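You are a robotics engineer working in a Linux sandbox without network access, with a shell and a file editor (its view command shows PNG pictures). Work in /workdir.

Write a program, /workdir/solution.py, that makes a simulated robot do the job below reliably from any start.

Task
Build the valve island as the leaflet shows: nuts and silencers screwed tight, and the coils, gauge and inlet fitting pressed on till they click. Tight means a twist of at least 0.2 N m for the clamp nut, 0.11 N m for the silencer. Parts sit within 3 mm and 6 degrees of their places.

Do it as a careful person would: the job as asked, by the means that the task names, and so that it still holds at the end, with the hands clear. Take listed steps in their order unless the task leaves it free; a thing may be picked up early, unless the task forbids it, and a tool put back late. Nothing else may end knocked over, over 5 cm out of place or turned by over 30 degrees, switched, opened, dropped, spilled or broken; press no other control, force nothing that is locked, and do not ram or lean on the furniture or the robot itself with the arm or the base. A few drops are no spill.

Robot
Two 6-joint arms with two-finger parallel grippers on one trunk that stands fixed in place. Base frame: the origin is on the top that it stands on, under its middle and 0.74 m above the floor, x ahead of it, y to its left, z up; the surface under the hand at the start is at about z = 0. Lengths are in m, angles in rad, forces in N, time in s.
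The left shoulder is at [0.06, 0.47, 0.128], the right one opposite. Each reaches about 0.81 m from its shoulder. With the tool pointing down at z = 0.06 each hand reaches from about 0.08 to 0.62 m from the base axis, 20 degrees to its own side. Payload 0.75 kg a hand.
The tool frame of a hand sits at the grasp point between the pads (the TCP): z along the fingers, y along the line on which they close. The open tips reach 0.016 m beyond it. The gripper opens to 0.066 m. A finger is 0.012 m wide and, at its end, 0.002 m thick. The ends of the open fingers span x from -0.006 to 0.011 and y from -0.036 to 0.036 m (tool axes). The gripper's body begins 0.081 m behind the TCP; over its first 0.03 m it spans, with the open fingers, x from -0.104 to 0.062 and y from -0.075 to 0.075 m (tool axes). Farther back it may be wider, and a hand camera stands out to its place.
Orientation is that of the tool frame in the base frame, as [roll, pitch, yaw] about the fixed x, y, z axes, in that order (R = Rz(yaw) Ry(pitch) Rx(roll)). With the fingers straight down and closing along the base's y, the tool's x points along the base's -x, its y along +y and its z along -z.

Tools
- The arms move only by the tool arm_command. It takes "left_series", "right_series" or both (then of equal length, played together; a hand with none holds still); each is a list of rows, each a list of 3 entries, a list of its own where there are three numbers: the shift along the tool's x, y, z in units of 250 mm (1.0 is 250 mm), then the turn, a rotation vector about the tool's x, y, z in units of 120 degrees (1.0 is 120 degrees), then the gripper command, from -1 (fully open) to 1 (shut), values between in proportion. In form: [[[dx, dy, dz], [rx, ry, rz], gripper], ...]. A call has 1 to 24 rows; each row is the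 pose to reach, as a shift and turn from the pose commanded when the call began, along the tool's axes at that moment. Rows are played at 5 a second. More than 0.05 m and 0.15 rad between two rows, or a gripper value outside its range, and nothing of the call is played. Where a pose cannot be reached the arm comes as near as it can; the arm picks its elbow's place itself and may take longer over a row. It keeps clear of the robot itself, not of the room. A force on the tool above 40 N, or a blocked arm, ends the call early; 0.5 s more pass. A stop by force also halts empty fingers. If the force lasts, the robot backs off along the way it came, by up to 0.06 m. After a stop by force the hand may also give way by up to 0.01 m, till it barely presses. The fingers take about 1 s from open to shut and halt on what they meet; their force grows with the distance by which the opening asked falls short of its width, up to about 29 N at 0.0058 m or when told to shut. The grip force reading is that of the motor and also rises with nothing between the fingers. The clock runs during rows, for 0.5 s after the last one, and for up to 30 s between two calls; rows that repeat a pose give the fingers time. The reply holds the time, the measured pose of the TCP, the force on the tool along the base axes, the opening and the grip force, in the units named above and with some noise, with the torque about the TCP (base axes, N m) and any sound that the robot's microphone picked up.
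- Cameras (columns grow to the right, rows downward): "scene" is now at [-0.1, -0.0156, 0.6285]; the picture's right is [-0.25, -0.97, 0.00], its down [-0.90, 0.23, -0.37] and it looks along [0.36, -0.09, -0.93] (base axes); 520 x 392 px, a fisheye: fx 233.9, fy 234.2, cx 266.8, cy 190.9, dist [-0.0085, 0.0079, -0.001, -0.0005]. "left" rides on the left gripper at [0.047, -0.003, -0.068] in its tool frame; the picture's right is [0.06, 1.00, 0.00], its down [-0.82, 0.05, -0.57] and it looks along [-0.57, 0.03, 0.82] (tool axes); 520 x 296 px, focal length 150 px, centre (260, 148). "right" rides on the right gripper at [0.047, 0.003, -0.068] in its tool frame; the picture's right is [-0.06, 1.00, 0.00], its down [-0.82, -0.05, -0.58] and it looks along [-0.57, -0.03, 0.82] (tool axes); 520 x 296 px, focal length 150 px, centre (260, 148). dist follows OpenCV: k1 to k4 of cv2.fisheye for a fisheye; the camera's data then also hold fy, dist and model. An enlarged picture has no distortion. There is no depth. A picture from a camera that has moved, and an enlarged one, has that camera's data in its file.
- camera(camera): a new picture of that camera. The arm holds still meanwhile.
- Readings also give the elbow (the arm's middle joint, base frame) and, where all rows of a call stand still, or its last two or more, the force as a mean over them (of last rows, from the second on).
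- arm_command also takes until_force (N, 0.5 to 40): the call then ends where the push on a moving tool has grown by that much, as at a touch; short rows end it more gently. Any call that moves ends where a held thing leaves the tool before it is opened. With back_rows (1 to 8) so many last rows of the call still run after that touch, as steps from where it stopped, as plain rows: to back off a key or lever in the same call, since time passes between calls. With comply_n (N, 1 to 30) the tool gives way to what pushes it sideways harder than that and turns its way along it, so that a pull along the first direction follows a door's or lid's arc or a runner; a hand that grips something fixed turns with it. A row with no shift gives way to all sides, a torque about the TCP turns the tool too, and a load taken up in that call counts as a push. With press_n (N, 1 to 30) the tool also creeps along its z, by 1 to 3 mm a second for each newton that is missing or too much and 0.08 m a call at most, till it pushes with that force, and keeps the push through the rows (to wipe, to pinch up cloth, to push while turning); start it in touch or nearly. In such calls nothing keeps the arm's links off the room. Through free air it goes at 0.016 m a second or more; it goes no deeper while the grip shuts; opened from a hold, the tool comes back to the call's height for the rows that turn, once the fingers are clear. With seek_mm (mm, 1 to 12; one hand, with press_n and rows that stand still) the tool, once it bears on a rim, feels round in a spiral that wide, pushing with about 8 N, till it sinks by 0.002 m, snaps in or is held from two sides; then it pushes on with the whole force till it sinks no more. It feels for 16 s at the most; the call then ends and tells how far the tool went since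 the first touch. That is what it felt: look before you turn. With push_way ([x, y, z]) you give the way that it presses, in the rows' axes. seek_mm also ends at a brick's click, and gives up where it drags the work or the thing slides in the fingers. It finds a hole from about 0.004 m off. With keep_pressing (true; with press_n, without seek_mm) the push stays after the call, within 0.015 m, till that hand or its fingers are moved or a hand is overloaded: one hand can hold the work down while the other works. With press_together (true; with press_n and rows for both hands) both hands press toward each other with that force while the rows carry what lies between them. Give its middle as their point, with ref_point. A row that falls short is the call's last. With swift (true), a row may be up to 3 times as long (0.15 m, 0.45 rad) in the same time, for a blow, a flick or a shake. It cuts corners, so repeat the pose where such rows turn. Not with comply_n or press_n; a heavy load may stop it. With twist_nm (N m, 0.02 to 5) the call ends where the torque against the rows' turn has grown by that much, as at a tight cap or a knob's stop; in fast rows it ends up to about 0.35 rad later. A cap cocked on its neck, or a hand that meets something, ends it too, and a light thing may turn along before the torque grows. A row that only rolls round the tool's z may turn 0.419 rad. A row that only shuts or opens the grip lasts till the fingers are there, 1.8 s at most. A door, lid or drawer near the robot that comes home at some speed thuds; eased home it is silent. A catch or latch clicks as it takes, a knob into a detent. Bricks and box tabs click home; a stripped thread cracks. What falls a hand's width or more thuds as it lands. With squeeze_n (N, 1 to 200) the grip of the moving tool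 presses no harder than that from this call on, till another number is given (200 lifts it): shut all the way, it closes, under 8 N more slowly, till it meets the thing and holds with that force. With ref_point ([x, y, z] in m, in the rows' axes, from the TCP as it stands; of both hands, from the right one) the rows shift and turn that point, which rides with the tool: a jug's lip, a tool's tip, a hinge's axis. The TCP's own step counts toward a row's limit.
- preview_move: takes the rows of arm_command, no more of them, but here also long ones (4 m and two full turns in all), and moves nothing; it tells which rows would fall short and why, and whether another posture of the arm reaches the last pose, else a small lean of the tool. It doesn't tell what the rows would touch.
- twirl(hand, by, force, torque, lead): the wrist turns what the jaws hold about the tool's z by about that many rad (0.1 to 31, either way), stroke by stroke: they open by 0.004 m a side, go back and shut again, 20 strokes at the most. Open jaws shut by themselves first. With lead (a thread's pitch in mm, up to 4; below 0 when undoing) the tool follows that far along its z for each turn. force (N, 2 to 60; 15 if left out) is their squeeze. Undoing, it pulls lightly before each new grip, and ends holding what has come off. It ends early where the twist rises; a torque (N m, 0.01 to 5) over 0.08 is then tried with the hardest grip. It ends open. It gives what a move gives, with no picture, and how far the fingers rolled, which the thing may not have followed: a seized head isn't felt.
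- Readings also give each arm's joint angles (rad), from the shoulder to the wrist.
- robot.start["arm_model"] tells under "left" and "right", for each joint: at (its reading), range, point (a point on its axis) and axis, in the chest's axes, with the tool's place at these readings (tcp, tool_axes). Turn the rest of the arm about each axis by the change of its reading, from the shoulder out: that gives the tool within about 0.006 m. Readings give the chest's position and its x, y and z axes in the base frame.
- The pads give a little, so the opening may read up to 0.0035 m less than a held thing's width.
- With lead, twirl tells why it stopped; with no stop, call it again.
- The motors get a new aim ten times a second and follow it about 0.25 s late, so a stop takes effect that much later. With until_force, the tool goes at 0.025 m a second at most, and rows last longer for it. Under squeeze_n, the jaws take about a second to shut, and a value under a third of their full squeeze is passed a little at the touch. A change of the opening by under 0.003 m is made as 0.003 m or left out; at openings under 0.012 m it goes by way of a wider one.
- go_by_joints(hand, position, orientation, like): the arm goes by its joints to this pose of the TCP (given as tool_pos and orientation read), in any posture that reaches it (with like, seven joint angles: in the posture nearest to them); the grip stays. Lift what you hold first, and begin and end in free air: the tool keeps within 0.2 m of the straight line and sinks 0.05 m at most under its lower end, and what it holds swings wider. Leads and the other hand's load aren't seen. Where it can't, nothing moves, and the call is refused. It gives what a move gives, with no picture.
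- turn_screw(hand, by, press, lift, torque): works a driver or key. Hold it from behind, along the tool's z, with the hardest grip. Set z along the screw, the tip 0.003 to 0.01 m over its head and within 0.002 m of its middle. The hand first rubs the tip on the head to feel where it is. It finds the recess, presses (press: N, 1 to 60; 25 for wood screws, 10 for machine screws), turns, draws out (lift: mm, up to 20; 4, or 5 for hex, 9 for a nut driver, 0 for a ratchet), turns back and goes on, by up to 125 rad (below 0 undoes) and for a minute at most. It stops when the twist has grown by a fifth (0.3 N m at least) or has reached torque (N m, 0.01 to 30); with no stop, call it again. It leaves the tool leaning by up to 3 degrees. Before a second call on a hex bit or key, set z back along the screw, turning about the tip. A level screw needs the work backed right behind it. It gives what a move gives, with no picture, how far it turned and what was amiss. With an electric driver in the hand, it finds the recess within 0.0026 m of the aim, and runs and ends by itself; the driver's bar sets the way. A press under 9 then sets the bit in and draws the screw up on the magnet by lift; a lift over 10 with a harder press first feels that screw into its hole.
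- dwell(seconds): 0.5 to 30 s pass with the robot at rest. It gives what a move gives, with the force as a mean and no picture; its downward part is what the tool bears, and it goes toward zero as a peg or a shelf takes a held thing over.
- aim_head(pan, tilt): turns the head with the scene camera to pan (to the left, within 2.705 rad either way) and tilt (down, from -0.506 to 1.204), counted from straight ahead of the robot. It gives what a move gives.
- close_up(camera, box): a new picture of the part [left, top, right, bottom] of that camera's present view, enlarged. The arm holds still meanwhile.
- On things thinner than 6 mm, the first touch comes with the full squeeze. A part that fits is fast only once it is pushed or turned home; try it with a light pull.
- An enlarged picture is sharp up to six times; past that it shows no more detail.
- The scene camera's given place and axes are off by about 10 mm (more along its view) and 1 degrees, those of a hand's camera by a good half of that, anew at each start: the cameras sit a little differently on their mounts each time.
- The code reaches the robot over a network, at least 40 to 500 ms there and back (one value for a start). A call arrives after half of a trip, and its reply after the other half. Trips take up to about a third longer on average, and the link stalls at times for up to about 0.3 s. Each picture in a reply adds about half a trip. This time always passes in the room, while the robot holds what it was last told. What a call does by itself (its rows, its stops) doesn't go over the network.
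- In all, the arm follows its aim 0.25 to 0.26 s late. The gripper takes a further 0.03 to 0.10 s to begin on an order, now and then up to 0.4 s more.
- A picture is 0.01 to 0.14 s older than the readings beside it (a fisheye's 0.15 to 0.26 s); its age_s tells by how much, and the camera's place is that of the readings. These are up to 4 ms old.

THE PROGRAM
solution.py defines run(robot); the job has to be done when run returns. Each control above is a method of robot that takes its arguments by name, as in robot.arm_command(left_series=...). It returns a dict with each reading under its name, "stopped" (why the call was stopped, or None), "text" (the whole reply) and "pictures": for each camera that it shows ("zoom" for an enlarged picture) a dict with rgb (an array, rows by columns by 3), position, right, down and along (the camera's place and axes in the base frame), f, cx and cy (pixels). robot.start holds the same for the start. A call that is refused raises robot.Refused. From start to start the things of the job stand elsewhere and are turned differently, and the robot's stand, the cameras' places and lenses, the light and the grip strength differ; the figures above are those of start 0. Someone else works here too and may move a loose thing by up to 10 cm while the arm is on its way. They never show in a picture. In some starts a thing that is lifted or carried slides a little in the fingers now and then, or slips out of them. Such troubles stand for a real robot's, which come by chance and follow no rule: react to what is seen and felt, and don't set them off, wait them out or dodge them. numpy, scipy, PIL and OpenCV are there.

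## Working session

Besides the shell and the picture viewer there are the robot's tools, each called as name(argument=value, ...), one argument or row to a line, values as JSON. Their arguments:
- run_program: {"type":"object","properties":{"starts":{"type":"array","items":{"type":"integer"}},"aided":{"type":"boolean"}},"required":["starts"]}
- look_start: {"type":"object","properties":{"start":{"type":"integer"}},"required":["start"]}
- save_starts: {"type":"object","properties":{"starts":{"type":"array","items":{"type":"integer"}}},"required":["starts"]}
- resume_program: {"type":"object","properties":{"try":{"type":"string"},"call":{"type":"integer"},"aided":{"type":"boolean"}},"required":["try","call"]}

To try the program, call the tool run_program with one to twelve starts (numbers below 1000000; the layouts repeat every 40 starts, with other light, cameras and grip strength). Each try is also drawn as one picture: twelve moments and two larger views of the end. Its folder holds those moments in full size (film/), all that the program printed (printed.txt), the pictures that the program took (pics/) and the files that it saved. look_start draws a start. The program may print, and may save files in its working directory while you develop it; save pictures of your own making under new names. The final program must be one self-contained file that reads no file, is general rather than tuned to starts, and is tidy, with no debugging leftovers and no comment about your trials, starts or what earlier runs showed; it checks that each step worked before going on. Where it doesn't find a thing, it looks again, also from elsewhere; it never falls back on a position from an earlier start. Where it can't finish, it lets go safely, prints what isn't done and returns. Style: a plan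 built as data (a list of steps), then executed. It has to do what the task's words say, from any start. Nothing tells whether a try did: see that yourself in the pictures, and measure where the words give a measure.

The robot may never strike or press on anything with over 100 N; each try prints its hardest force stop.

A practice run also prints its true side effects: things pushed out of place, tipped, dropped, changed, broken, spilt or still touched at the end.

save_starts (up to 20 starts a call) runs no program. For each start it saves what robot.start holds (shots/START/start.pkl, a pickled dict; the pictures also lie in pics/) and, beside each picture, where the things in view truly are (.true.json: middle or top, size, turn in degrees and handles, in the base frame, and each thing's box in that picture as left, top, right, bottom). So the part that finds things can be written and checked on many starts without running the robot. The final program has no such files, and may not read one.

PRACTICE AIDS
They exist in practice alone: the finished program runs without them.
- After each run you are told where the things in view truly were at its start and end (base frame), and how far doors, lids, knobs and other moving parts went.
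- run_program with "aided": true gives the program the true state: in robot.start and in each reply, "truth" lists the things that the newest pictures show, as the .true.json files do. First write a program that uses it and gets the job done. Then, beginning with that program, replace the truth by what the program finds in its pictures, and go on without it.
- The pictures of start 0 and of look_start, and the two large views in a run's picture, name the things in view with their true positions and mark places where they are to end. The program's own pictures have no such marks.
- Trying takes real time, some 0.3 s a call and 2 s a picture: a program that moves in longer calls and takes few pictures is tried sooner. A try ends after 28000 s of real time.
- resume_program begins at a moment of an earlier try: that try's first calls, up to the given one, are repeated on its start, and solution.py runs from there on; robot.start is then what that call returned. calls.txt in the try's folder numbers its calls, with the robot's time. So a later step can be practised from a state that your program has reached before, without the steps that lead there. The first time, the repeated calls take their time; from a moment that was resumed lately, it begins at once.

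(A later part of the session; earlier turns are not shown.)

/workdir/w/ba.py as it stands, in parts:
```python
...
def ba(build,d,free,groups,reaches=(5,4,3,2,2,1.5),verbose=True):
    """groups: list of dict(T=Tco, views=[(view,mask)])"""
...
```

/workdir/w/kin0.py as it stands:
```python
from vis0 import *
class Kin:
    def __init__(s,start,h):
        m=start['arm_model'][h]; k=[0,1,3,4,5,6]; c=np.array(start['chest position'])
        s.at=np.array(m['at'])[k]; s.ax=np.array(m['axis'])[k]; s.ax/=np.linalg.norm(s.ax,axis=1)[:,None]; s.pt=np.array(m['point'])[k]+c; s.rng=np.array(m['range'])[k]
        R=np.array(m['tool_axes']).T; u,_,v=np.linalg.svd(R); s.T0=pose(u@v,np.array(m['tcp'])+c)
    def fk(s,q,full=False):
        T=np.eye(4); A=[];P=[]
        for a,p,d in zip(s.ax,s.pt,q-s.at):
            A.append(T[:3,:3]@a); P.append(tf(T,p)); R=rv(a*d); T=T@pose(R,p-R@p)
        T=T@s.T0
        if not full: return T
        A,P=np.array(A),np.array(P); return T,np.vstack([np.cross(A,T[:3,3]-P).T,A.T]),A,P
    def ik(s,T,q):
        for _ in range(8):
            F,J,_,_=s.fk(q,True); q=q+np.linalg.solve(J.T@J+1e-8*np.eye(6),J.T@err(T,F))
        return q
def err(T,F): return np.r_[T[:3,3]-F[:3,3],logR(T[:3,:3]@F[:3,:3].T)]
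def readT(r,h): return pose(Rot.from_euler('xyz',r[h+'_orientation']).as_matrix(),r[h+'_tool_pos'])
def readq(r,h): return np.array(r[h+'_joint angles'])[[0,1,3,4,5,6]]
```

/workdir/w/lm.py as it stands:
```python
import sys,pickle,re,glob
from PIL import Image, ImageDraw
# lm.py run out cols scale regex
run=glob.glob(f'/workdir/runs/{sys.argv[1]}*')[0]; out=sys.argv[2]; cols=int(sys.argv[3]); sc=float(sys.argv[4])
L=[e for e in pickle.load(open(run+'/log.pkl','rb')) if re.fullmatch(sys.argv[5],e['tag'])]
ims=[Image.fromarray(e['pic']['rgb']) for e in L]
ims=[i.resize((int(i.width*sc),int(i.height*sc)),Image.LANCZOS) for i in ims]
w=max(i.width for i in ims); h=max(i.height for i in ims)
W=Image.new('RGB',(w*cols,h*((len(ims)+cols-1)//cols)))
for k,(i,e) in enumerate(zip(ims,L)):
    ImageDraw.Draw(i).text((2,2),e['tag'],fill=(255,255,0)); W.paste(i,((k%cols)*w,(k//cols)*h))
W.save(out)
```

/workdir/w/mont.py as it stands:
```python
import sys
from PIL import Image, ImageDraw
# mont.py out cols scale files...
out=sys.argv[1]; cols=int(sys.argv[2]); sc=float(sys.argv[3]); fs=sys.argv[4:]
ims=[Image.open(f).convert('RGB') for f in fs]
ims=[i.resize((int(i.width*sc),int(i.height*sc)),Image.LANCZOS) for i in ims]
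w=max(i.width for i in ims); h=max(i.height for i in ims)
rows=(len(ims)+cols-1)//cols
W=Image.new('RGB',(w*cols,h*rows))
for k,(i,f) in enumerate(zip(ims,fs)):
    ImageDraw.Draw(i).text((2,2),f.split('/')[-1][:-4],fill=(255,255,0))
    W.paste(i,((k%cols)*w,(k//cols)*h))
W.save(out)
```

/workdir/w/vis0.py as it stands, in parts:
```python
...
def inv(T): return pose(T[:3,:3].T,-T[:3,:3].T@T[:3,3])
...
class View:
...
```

View /workdir/w/a.png

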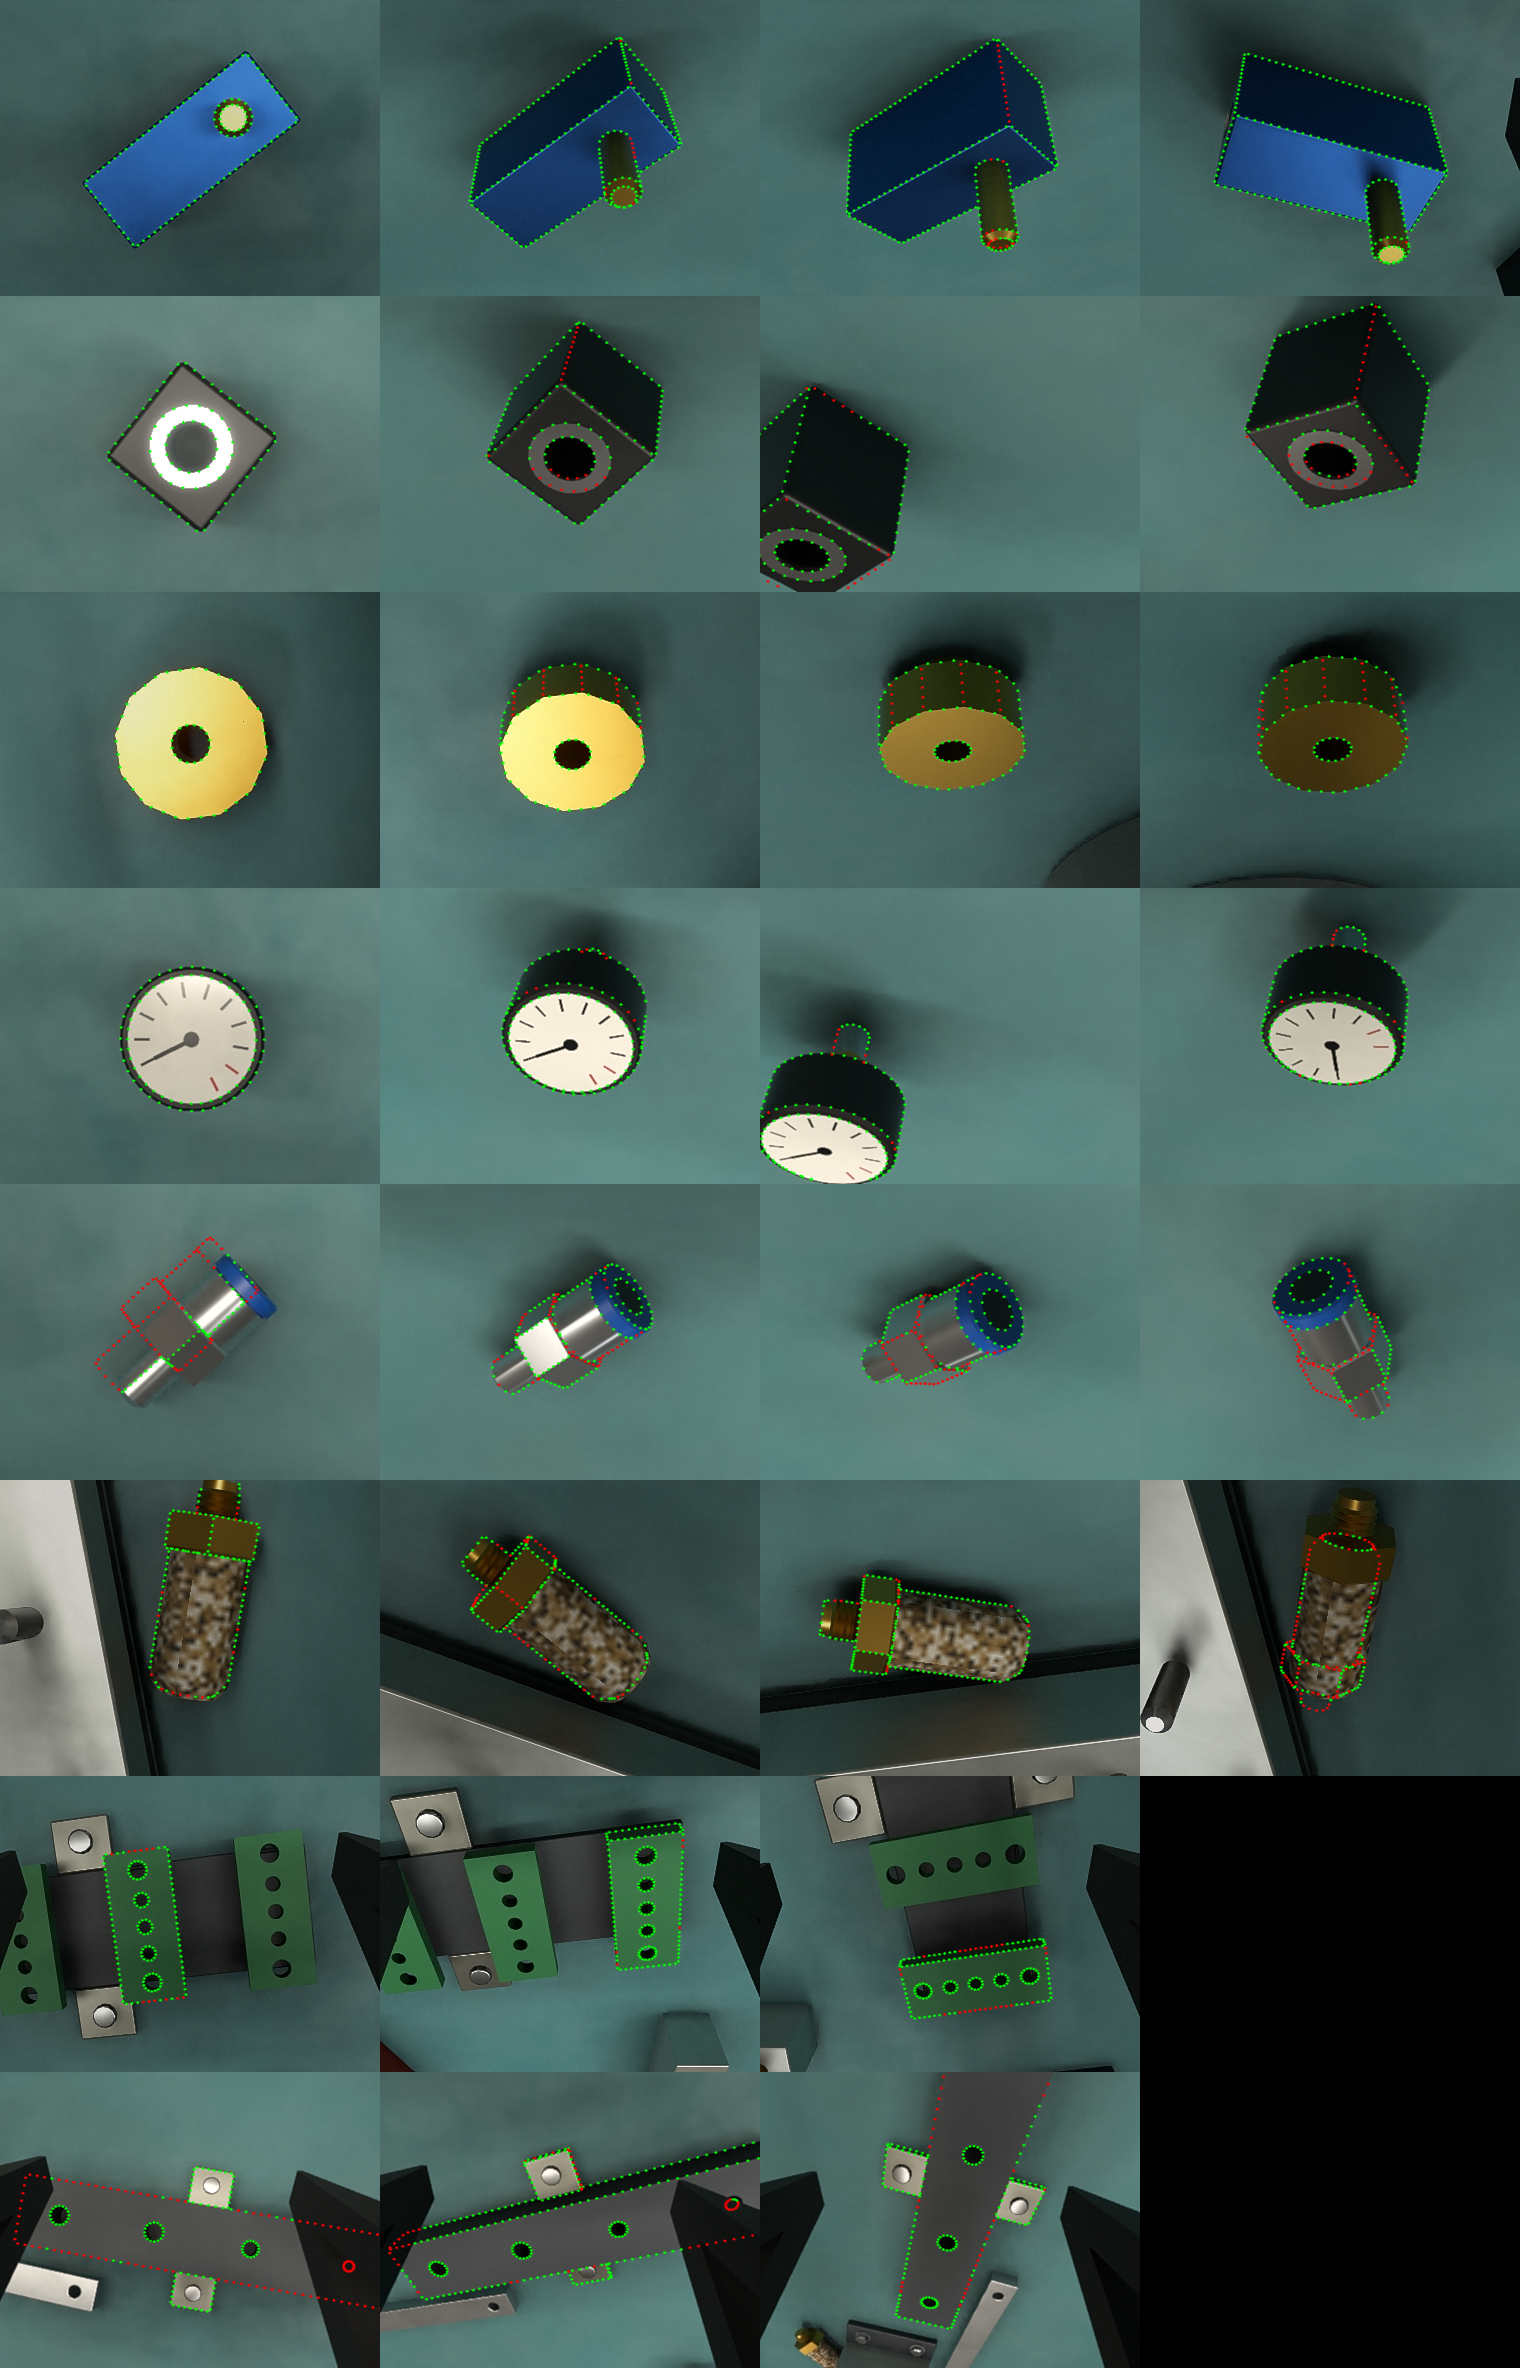

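```bash
cd /workdir
cat > w/t5.py <<'EOF'
import sys; sys.path.insert(0,'w')
from kin0 import *; import pickle,json
np.set_printoptions(precision=2,suppress=True,linewidth=150)
L=pickle.load(open('runs/007_start15/log.pkl','rb'))
for h in('left','right'):
    N=np.array([inv(readT(e['read'],h))@View(e['pic']).T for e in L if e['cam']==h and not e['tag'].endswith('z')]); print(h,np.median(N,0)[:3]*1000,np.std(N,0)[:3,3]*1000)
out=[]
for s in range(40):
    for t in json.load(open(f'shots/{s}/pics/000_scene.true.json'))['things']:
        c=np.array(t['centre'][:2]); d=[np.linalg.norm(c-[.06,y]) for y in(.47,-.47)]
        if min(d)>.56 or (min(d)<.2) or np.linalg.norm(c)<.11 or t['tilt'] not in(0,91): out.append(f"{s}:{t['name'].split()[-1]}{t['centre'][:2]} r={min(d):.2f}/{max(d):.2f} t{t['tilt']}")
print('; '.join(out))
EOF
python3 w/t5.py
```

```text
left [[  59.03 -816.65 -574.05   46.74]
 [ 998.26   47.93   34.41   -3.25]
 [  -0.54 -575.13  818.06  -68.62]] [0.23 0.24 0.22]
right [[ -60.5  -816.55 -574.1    47.4 ]
 [ 998.17  -49.3   -34.73    2.12]
 [   0.1  -575.15  818.05  -67.99]] [0.45 0.64 0.22]
0:valve[0.632, 0.045] r=0.71/0.77 t0; 0:coil[0.448, 0.06] r=0.56/0.66 t0; 0:silencer[0.24, -0.4] r=0.19/0.89 t91; 1:valve[0.08, 0.034] r=0.44/0.50 t0; 1:silencer[0.204, -0.519] r=0.15/1.00 t91; 2:valve[0.491, -0.089] r=0.58/0.71 t0; 2:silencer[0.41, -0.028] r=0.56/0.61 t91; 3:valve[0.522, 0.128] r=0.57/0.76 t0; 3:silencer[0.23, -0.441] r=0.17/0.93 t91; 4:bar[0.405, -0.003] r=0.58/0.59 t0; 4:coil[0.506, -0.072] r=0.60/0.70 t0; 5:bar[0.495, -0.03] r=0.62/0.66 t0; 5:valve[0.192, 0.344] r=0.18/0.82 t0; 5:nut[0.409, -0.017] r=0.57/0.60 t0; 6:valve[0.518, 0.085] r=0.60/0.72 t0; 6:valve[0.167, 0.357] r=0.16/0.83 t0; 6:nut[0.521, -0.045] r=0.63/0.69 t0; 7:valve[0.092, 0.296] r=0.18/0.77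 t0; 7:coil[0.532, 0.073] r=0.62/0.72 t0; 7:coil[0.45, -0.012] r=0.60/0.62 t0; 8:bar[0.42, -0.04] r=0.56/0.62 t0; 8:valve[0.222, 0.46] r=0.16/0.94 t0; 8:coil[0.23, -0.476] r=0.17/0.96 t0; 9:valve[0.089, 0.038] r=0.43/0.51 t0; 9:valve[0.434, 0.039] r=0.57/0.63 t0; 9:coil[0.081, -0.328] r=0.14/0.80 t0; 10:valve[0.579, 0.111] r=0.63/0.78 t0; 10:coil[0.489, -0.071] r=0.59/0.69 t0; 10:nut[0.091, -0.046] r=0.43/0.52 t0; 10:silencer[0.207, -0.516] r=0.15/1.00 t91; 11:valve[0.506, -0.073] r=0.60/0.70 t0; 11:nut[0.467, 0.004] r=0.62/0.62 t0; 11:silencer[0.218, -0.547] r=0.18/1.03 t91; 12:bar[0.412, 0.032] r=0.56/0.61 t0; 12:coil[0.213, -0.384] r=0.18/0.87 t0; 12:nut[0.506, 0.088] r=0.59/0.71 t0; 13:bar[0.415, -0.021] r=0.57/0.61 t0; 14:valve[0.497, -0.038] r=0.61/0.67 t0; 15:plate[0.221, -0.437] r=0.16/0.92 t0; 15:plate[0.22, -0.389] r=0.18/0.87 t0; 15:coil[0.055, 0.084] r=0.39/0.55 t0; 16:bar[0.386, -0.01] r=0.56/0.58 t0; 16:valve[0.155, 0.339] r=0.16/0.81 t0; 16:nut[0.202, -0.089] r=0.41/0.58 t3; 17:valve[0.483, 0.033] r=0.61/0.66 t0; 17:coil[0.469, -0.05] r=0.59/0.66 t0; 17:silencer[0.409, -0.024] r=0.57/0.60 t91; 18:valve[0.178, 0.377] r=0.15/0.86 t0; 19:plate[0.23, 0.437] r=0.17/0.92 t0; 19:plate[0.23, 0.389] r=0.19/0.88 t0; 19:coil[0.236, -0.45] r=0.18/0.94 t0; 19:nut[0.201, -0.061] r=0.43/0.55 t3; 20:valve[0.235, 0.43] r=0.18/0.92 t0; 20:coil[0.156, -0.315] r=0.18/0.79 t0; 20:nut[0.468, 0.006] r=0.62/0.63 t0; 21:valve[0.464, -0.068] r=0.57/0.67 t0; 21:nut[0.494, 0.025] r=0.62/0.66 t0; 22:silencer[0.443, -0.031] r=0.58/0.63 t110; 23:valve[0.253, 0.492] r=0.19/0.98 t0; 23:coil[0.486, 0.001] r=0.63/0.64 t0; 23:nut[0.541, -0.021] r=0.66/0.69 t0; 24:bar[0.452, 0.038] r=0.58/0.64 t0; 24:valve[0.1, -0.025] r=0.45/0.50 t0; 24:nut[0.252, -0.103] r=0.41/0.60 t3; 25:nut[0.39, 0.004]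 r=0.57/0.58 t0; 26:valve[0.449, -0.019] r=0.60/0.62 t0; 26:coil[0.483, -0.098] r=0.56/0.71 t0; 27:coil[0.174, -0.522] r=0.13/1.00 t0; 27:nut[0.561, 0.106] r=0.62/0.76 t0; 28:bar[0.438, 0.007] r=0.60/0.61 t0; 28:coil[0.226, -0.429] r=0.17/0.91 t0; 29:bar[0.372, 0.003] r=0.56/0.57 t0; 29:coil[0.202, -0.553] r=0.16/1.03 t0; 30:valve[0.477, 0.096] r=0.56/0.70 t0; 30:nut[0.43, 0.028] r=0.58/0.62 t0; 31:plate[0.23, 0.437] r=0.17/0.92 t0; 31:plate[0.23, 0.389] r=0.19/0.88 t0; 31:silencer[0.21, -0.438] r=0.15/0.92 t91; 32:valve[0.447, 0.028] r=0.59/0.63 t0; 32:coil[0.184, -0.578] r=0.16/1.06 t0; 32:coil[0.211, -0.517] r=0.16/1.00 t0; 32:nut[0.528, -0.146] r=0.57/0.77 t0; 33:plate[0.23, 0.387] r=0.19/0.87 t0; 33:coil[0.169, -0.351] r=0.16/0.83 t0; 34:plate[0.23, 0.487] r=0.17/0.97 t0; 34:plate[0.23, 0.439] r=0.17/0.92 t0; 34:plate[0.23, 0.391] r=0.19/0.88 t0; 34:valve[0.154, 0.343] r=0.16/0.82 t0; 34:coil[0.463, -0.072] r=0.57/0.68 t0; 34:coil[0.073, -0.055] r=0.42/0.53 t0; 35:valve[0.071, 0.346] r=0.12/0.82 t0; 36:valve[0.127, 0.313] r=0.17/0.79 t0; 36:valve[0.418, 0.025] r=0.57/0.61 t0; 36:coil[0.226, -0.523] r=0.17/1.01 t0; 37:coil[0.155, -0.555] r=0.13/1.03 t0; 38:plate[0.23, 0.387] r=0.19/0.87 t0; 39:valve[0.131, 0.343] r=0.15/0.82 t0; 39:coil[0.223, -0.426] r=0.17/0.91 t0
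```

```bash
cd /workdir && ls -la . w runs && cat solution.py
```

```text
.:
total 40
drwxr-xr-x  7 agent agent 4096 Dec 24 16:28 .
drwxr-xr-x 22 root  root  4096 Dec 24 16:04 ..
drwxr-xr-x  2 agent agent 4096 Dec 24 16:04 pics
drwxr-xr-x 10 agent agent 4096 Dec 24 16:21 runs
drwxr-xr-x 42 agent agent 4096 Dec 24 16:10 shots
-rw-r--r--  1 agent agent 4117 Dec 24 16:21 solution.py
drwxr-xr-x  3 agent agent 4096 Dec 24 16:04 start0
drwxr-xr-x  2 agent agent 4096 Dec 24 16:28 w

runs:
total 40
drwxr-xr-x 10 agent agent 4096 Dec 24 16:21 .
drwxr-xr-x  7 agent agent 4096 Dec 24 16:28 ..
drwxr-xr-x  4 agent agent 4096 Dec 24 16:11 003_start1
drwxr-xr-x  4 agent agent 4096 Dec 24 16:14 004_start1
drwxr-xr-x  4 agent agent 4096 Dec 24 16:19 005_start1
drwxr-xr-x  4 agent agent 4096 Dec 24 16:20 006_start15
drwxr-xr-x  4 agent agent 4096 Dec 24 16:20 006_start29
drwxr-xr-x  4 agent agent 4096 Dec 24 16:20 006_start34
drwxr-xr-x  4 agent agent 4096 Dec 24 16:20 006_start7
drwxr-xr-x  4 agent agent 4096 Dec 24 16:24 007_start15

w:
total 201812
drwxr-xr-x 2 agent agent     4096 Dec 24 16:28 .
drwxr-xr-x 7 agent agent     4096 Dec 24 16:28 ..
-rw-r--r-- 1 agent agent 78827068 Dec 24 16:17 G_left.pkl
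-rw-r--r-- 1 agent agent 78827084 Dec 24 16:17 G_right.pkl
-rw-r--r-- 1 agent agent 31160027 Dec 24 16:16 L1.pkl
-rw-r--r-- 1 agent agent  3433587 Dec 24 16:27 a.png
-rw-r--r-- 1 agent agent     1516 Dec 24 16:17 ba.py
-rw-r--r-- 1 agent agent     2029 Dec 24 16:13 base.py
-rw-r--r-- 1 agent agent     2252 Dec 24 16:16 cal1.py
-rw-r--r-- 1 agent agent      688 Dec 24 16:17 cal2.py
-rw-r--r-- 1 agent agent     2231 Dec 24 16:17 cal3.py
-rw-r--r-- 1 agent agent     1256 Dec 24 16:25 cal4.py
-rw-r--r-- 1 agent agent     3351 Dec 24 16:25 cal5.py
-rw-r--r-- 1 agent agent     3501 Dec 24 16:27 cal6.py
-rw-r--r-- 1 agent agent     1126 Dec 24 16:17 kin0.py
-rw-r--r-- 1 agent agent      709 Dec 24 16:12 lay.py
-rw-r--r-- 1 agent agent      686 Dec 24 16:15 lm.py
-rw-r--r-- 1 agent agent  1598432 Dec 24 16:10 m0.png
-rw-r--r-- 1 agent agent  1616496 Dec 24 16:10 m1.png
-rw-r--r-- 1 agent agent  1637183 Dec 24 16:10 m2.png
-rw-r--r-- 1 agent agent  1763157 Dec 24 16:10 m3.png
-rw-r--r-- 1 agent agent      568 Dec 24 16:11 mont.py
-rw-r--r-- 1 agent agent   868741 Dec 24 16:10 r0.png
-rw-r--r-- 1 agent agent  2507185 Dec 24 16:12 t0.png
-rw-r--r-- 1 agent agent  2590038 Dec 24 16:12 t1.png
-rw-r--r-- 1 agent agent     1473 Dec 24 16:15 t1.py
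-rw-r--r-- 1 agent agent  1700750 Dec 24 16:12 t2.png
-rw-r--r-- 1 agent agent      631 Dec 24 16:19 t2.py
-rw-r--r-- 1 agent agent      702 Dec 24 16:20 t3.py
-rw-r--r-- 1 agent agent      627 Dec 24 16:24 t4.py
-rw-r--r-- 1 agent agent      791 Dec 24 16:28 t5.py
-rw-r--r-- 1 agent agent     1100 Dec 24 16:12 top.py
-rw-r--r-- 1 agent agent     8050 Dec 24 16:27 vis0.py
import numpy as np, pickle, cv2, time
from scipy.spatial.transform import Rotation as Rot
def rv(v): return Rot.from_rotvec(v).as_matrix()
def Rz(a): return rv([0,0,a])
def down(yaw,tilt=0.0): return Rz(yaw)@rv([0,-tilt,0])@np.diag([-1.,1,-1])
class X:
    def __init__(s,robot):
        s.robot=robot; s.r=dict(robot.start); s.g={'left':-1,'right':-1}; s.log=[]; s.n=0
    def pose(s,h): return np.array(s.r[h+'_tool_pos']),Rot.from_euler('xyz',s.r[h+'_orientation']).as_matrix()
    def call(s,name,**k):
        r=getattr(s.robot,name)(**k); s.n+=1
        s.r.update({a:b for a,b in r.items() if a!='pictures'}); s.last=r
        return r
    def move(s,h,p,R=None,g=None,step=0.04,ang=0.13,hold=0,**kw):
        if g is not None: s.g[h]=g
        p0,R0=s.pose(h)
        if R is None: R=R0
        d=np.array(p)-p0; w=Rot.from_matrix(R0.T@R).as_rotvec()
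        n=max(1,int(np.ceil(max(np.linalg.norm(d)/step,np.linalg.norm(w)/ang))))
        Rc=R0
        while n>0:
            pass_n=min(n,24-hold); tot=getattr(s,'_tot',None) or n; s._tot=tot
            rows=[[list(Rc.T@d*(i+1)/tot/0.25),list(w*(i+1)/tot/(2*np.pi/3)),s.g[h]] for i in range(pass_n)]
            n-=pass_n
            if n==0: rows+=[rows[-1]]*hold
            r=s.call('arm_command',**{h+'_series':rows},**kw)
            Rc=Rc@rv(w*pass_n/tot)
            if r['stopped']: print('stopped',r['stopped']); break
        s._tot=None
        return r
    def shot(s,cam,tag,box=None):
        r=s.robot.camera(camera=cam) if box is None else s.robot.close_up(camera=cam,box=[float(b) for b in box])
        s.n+=1
        p=r['pictures'][cam if box is None else 'zoom']
        s.log.append(dict(tag=tag,cam=cam,pic=p,n=s.n,read={k:v for k,v in s.r.items() if k not in('text','truth')}))
        return p
    def save(s): pickle.dump(s.log,open('log.pkl','wb'))
def proj(p,P):
    R=np.array([p['right'],p['down'],p['along']]); q=(np.array(P)-p['position'])@R.T
    return np.stack([p['cx']+p['f']*q[...,0]/q[...,2],p['cy']+p['f']*q[...,1]/q[...,2]],-1)
def run(robot):
    x=X(robot)
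    x.move('left',(0.28,0.47,0.33),down(0)); x.move('right',(0.28,-0.47,0.33),down(0))
    def survey(h,name,P,yaws,half):
        P=np.array(P)
        for k,(yaw,tilt) in enumerate(yaws):
            R=down(yaw,tilt); cam=np.array([.047,0,-.068]); al=np.array([-.57,0,.82])
            p=P-R@(cam+al*.16)
            q,_=x.pose(h); x.move(h,(q[0],q[1],max(q[2],.13))); x.move(h,(p[0],p[1],.14),R); x.move(h,p,R,hold=3)
            pic=x.shot(h,f'{name}{k}'); u=proj(pic,P)
            im=pic['rgb'].astype(int); m=((im[...,1]-im[...,0])<0.12*im[...,1]+2)|(im[...,2]>1.4*im[...,1])
            m=cv2.morphologyEx(m.astype(np.uint8),cv2.MORPH_CLOSE,np.ones((3,3))); n,lab,st,c=cv2.connectedComponentsWithStats(m)
            ok=[i for i in range(1,n) if 80<st[i,4]<5000 and np.linalg.norm(c[i]-u)<28]
            if ok and half<70: u=c[min(ok,key=lambda i:np.linalg.norm(c[i]-u))]
            x.shot(h,f'{name}{k}z',[u[0]-half,u[1]-half*.56,u[0]+half,u[1]+half*.56])
    for h in('left','right'):
        for g in(-1,0,1):
            x.move(h,x.pose(h)[0],g=g,hold=6); x.shot(h,f'f{h}{g}'); x.shot(h,f'f{h}{g}z',[170,70,350,170])
        x.move(h,x.pose(h)[0],g=-1,hold=4)
    V=[(0,-.55),(0,0),(0,.35),(-1.2,.2),(1.2,.2)]
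    survey('left','gauge',(.355,.325,.025),V,55)
    survey('left','fit',(.425,.155,.008),V,45)
    survey('left','coil',(.361,.102,.013),V[:4],45)
    survey('left','holder',(.22,.27,.02),[(0,-.55),(-.5,0),(-1.5,0)],120)
    x.move('left',(0.28,0.47,0.33),down(0))
    survey('right','valve',(.363,-.131,.028),V[:3]+[(1,.1),(2.1,.1)],68)
    survey('right','nut',(.06,-.102,.008),[(1.5,-.55),(1.5,0),(1.5,.35),(2.3,.3)],45)
    survey('right','sil',(.145,-.065,.009),[(1.5,-.55),(.5,-.3),(0,0),(1.5,-.1)],55)
    survey('right','seal',(.22,-.32,.02),[(0,-.55),(0,0),(1.5,-.2)],90)
    x.move('right',(0.28,-0.3,0.2),down(0))
    x.move('left',(0.3,0.25,0.2),down(0,0.)); 
    robot.aim_head(pan=0,tilt=.9)
    p=x.shot('scene','sc')
    x.shot('scene','grip1',[330,60,420,150]);x.shot('scene','grip2',[130,60,220,150])
    x.save()
```

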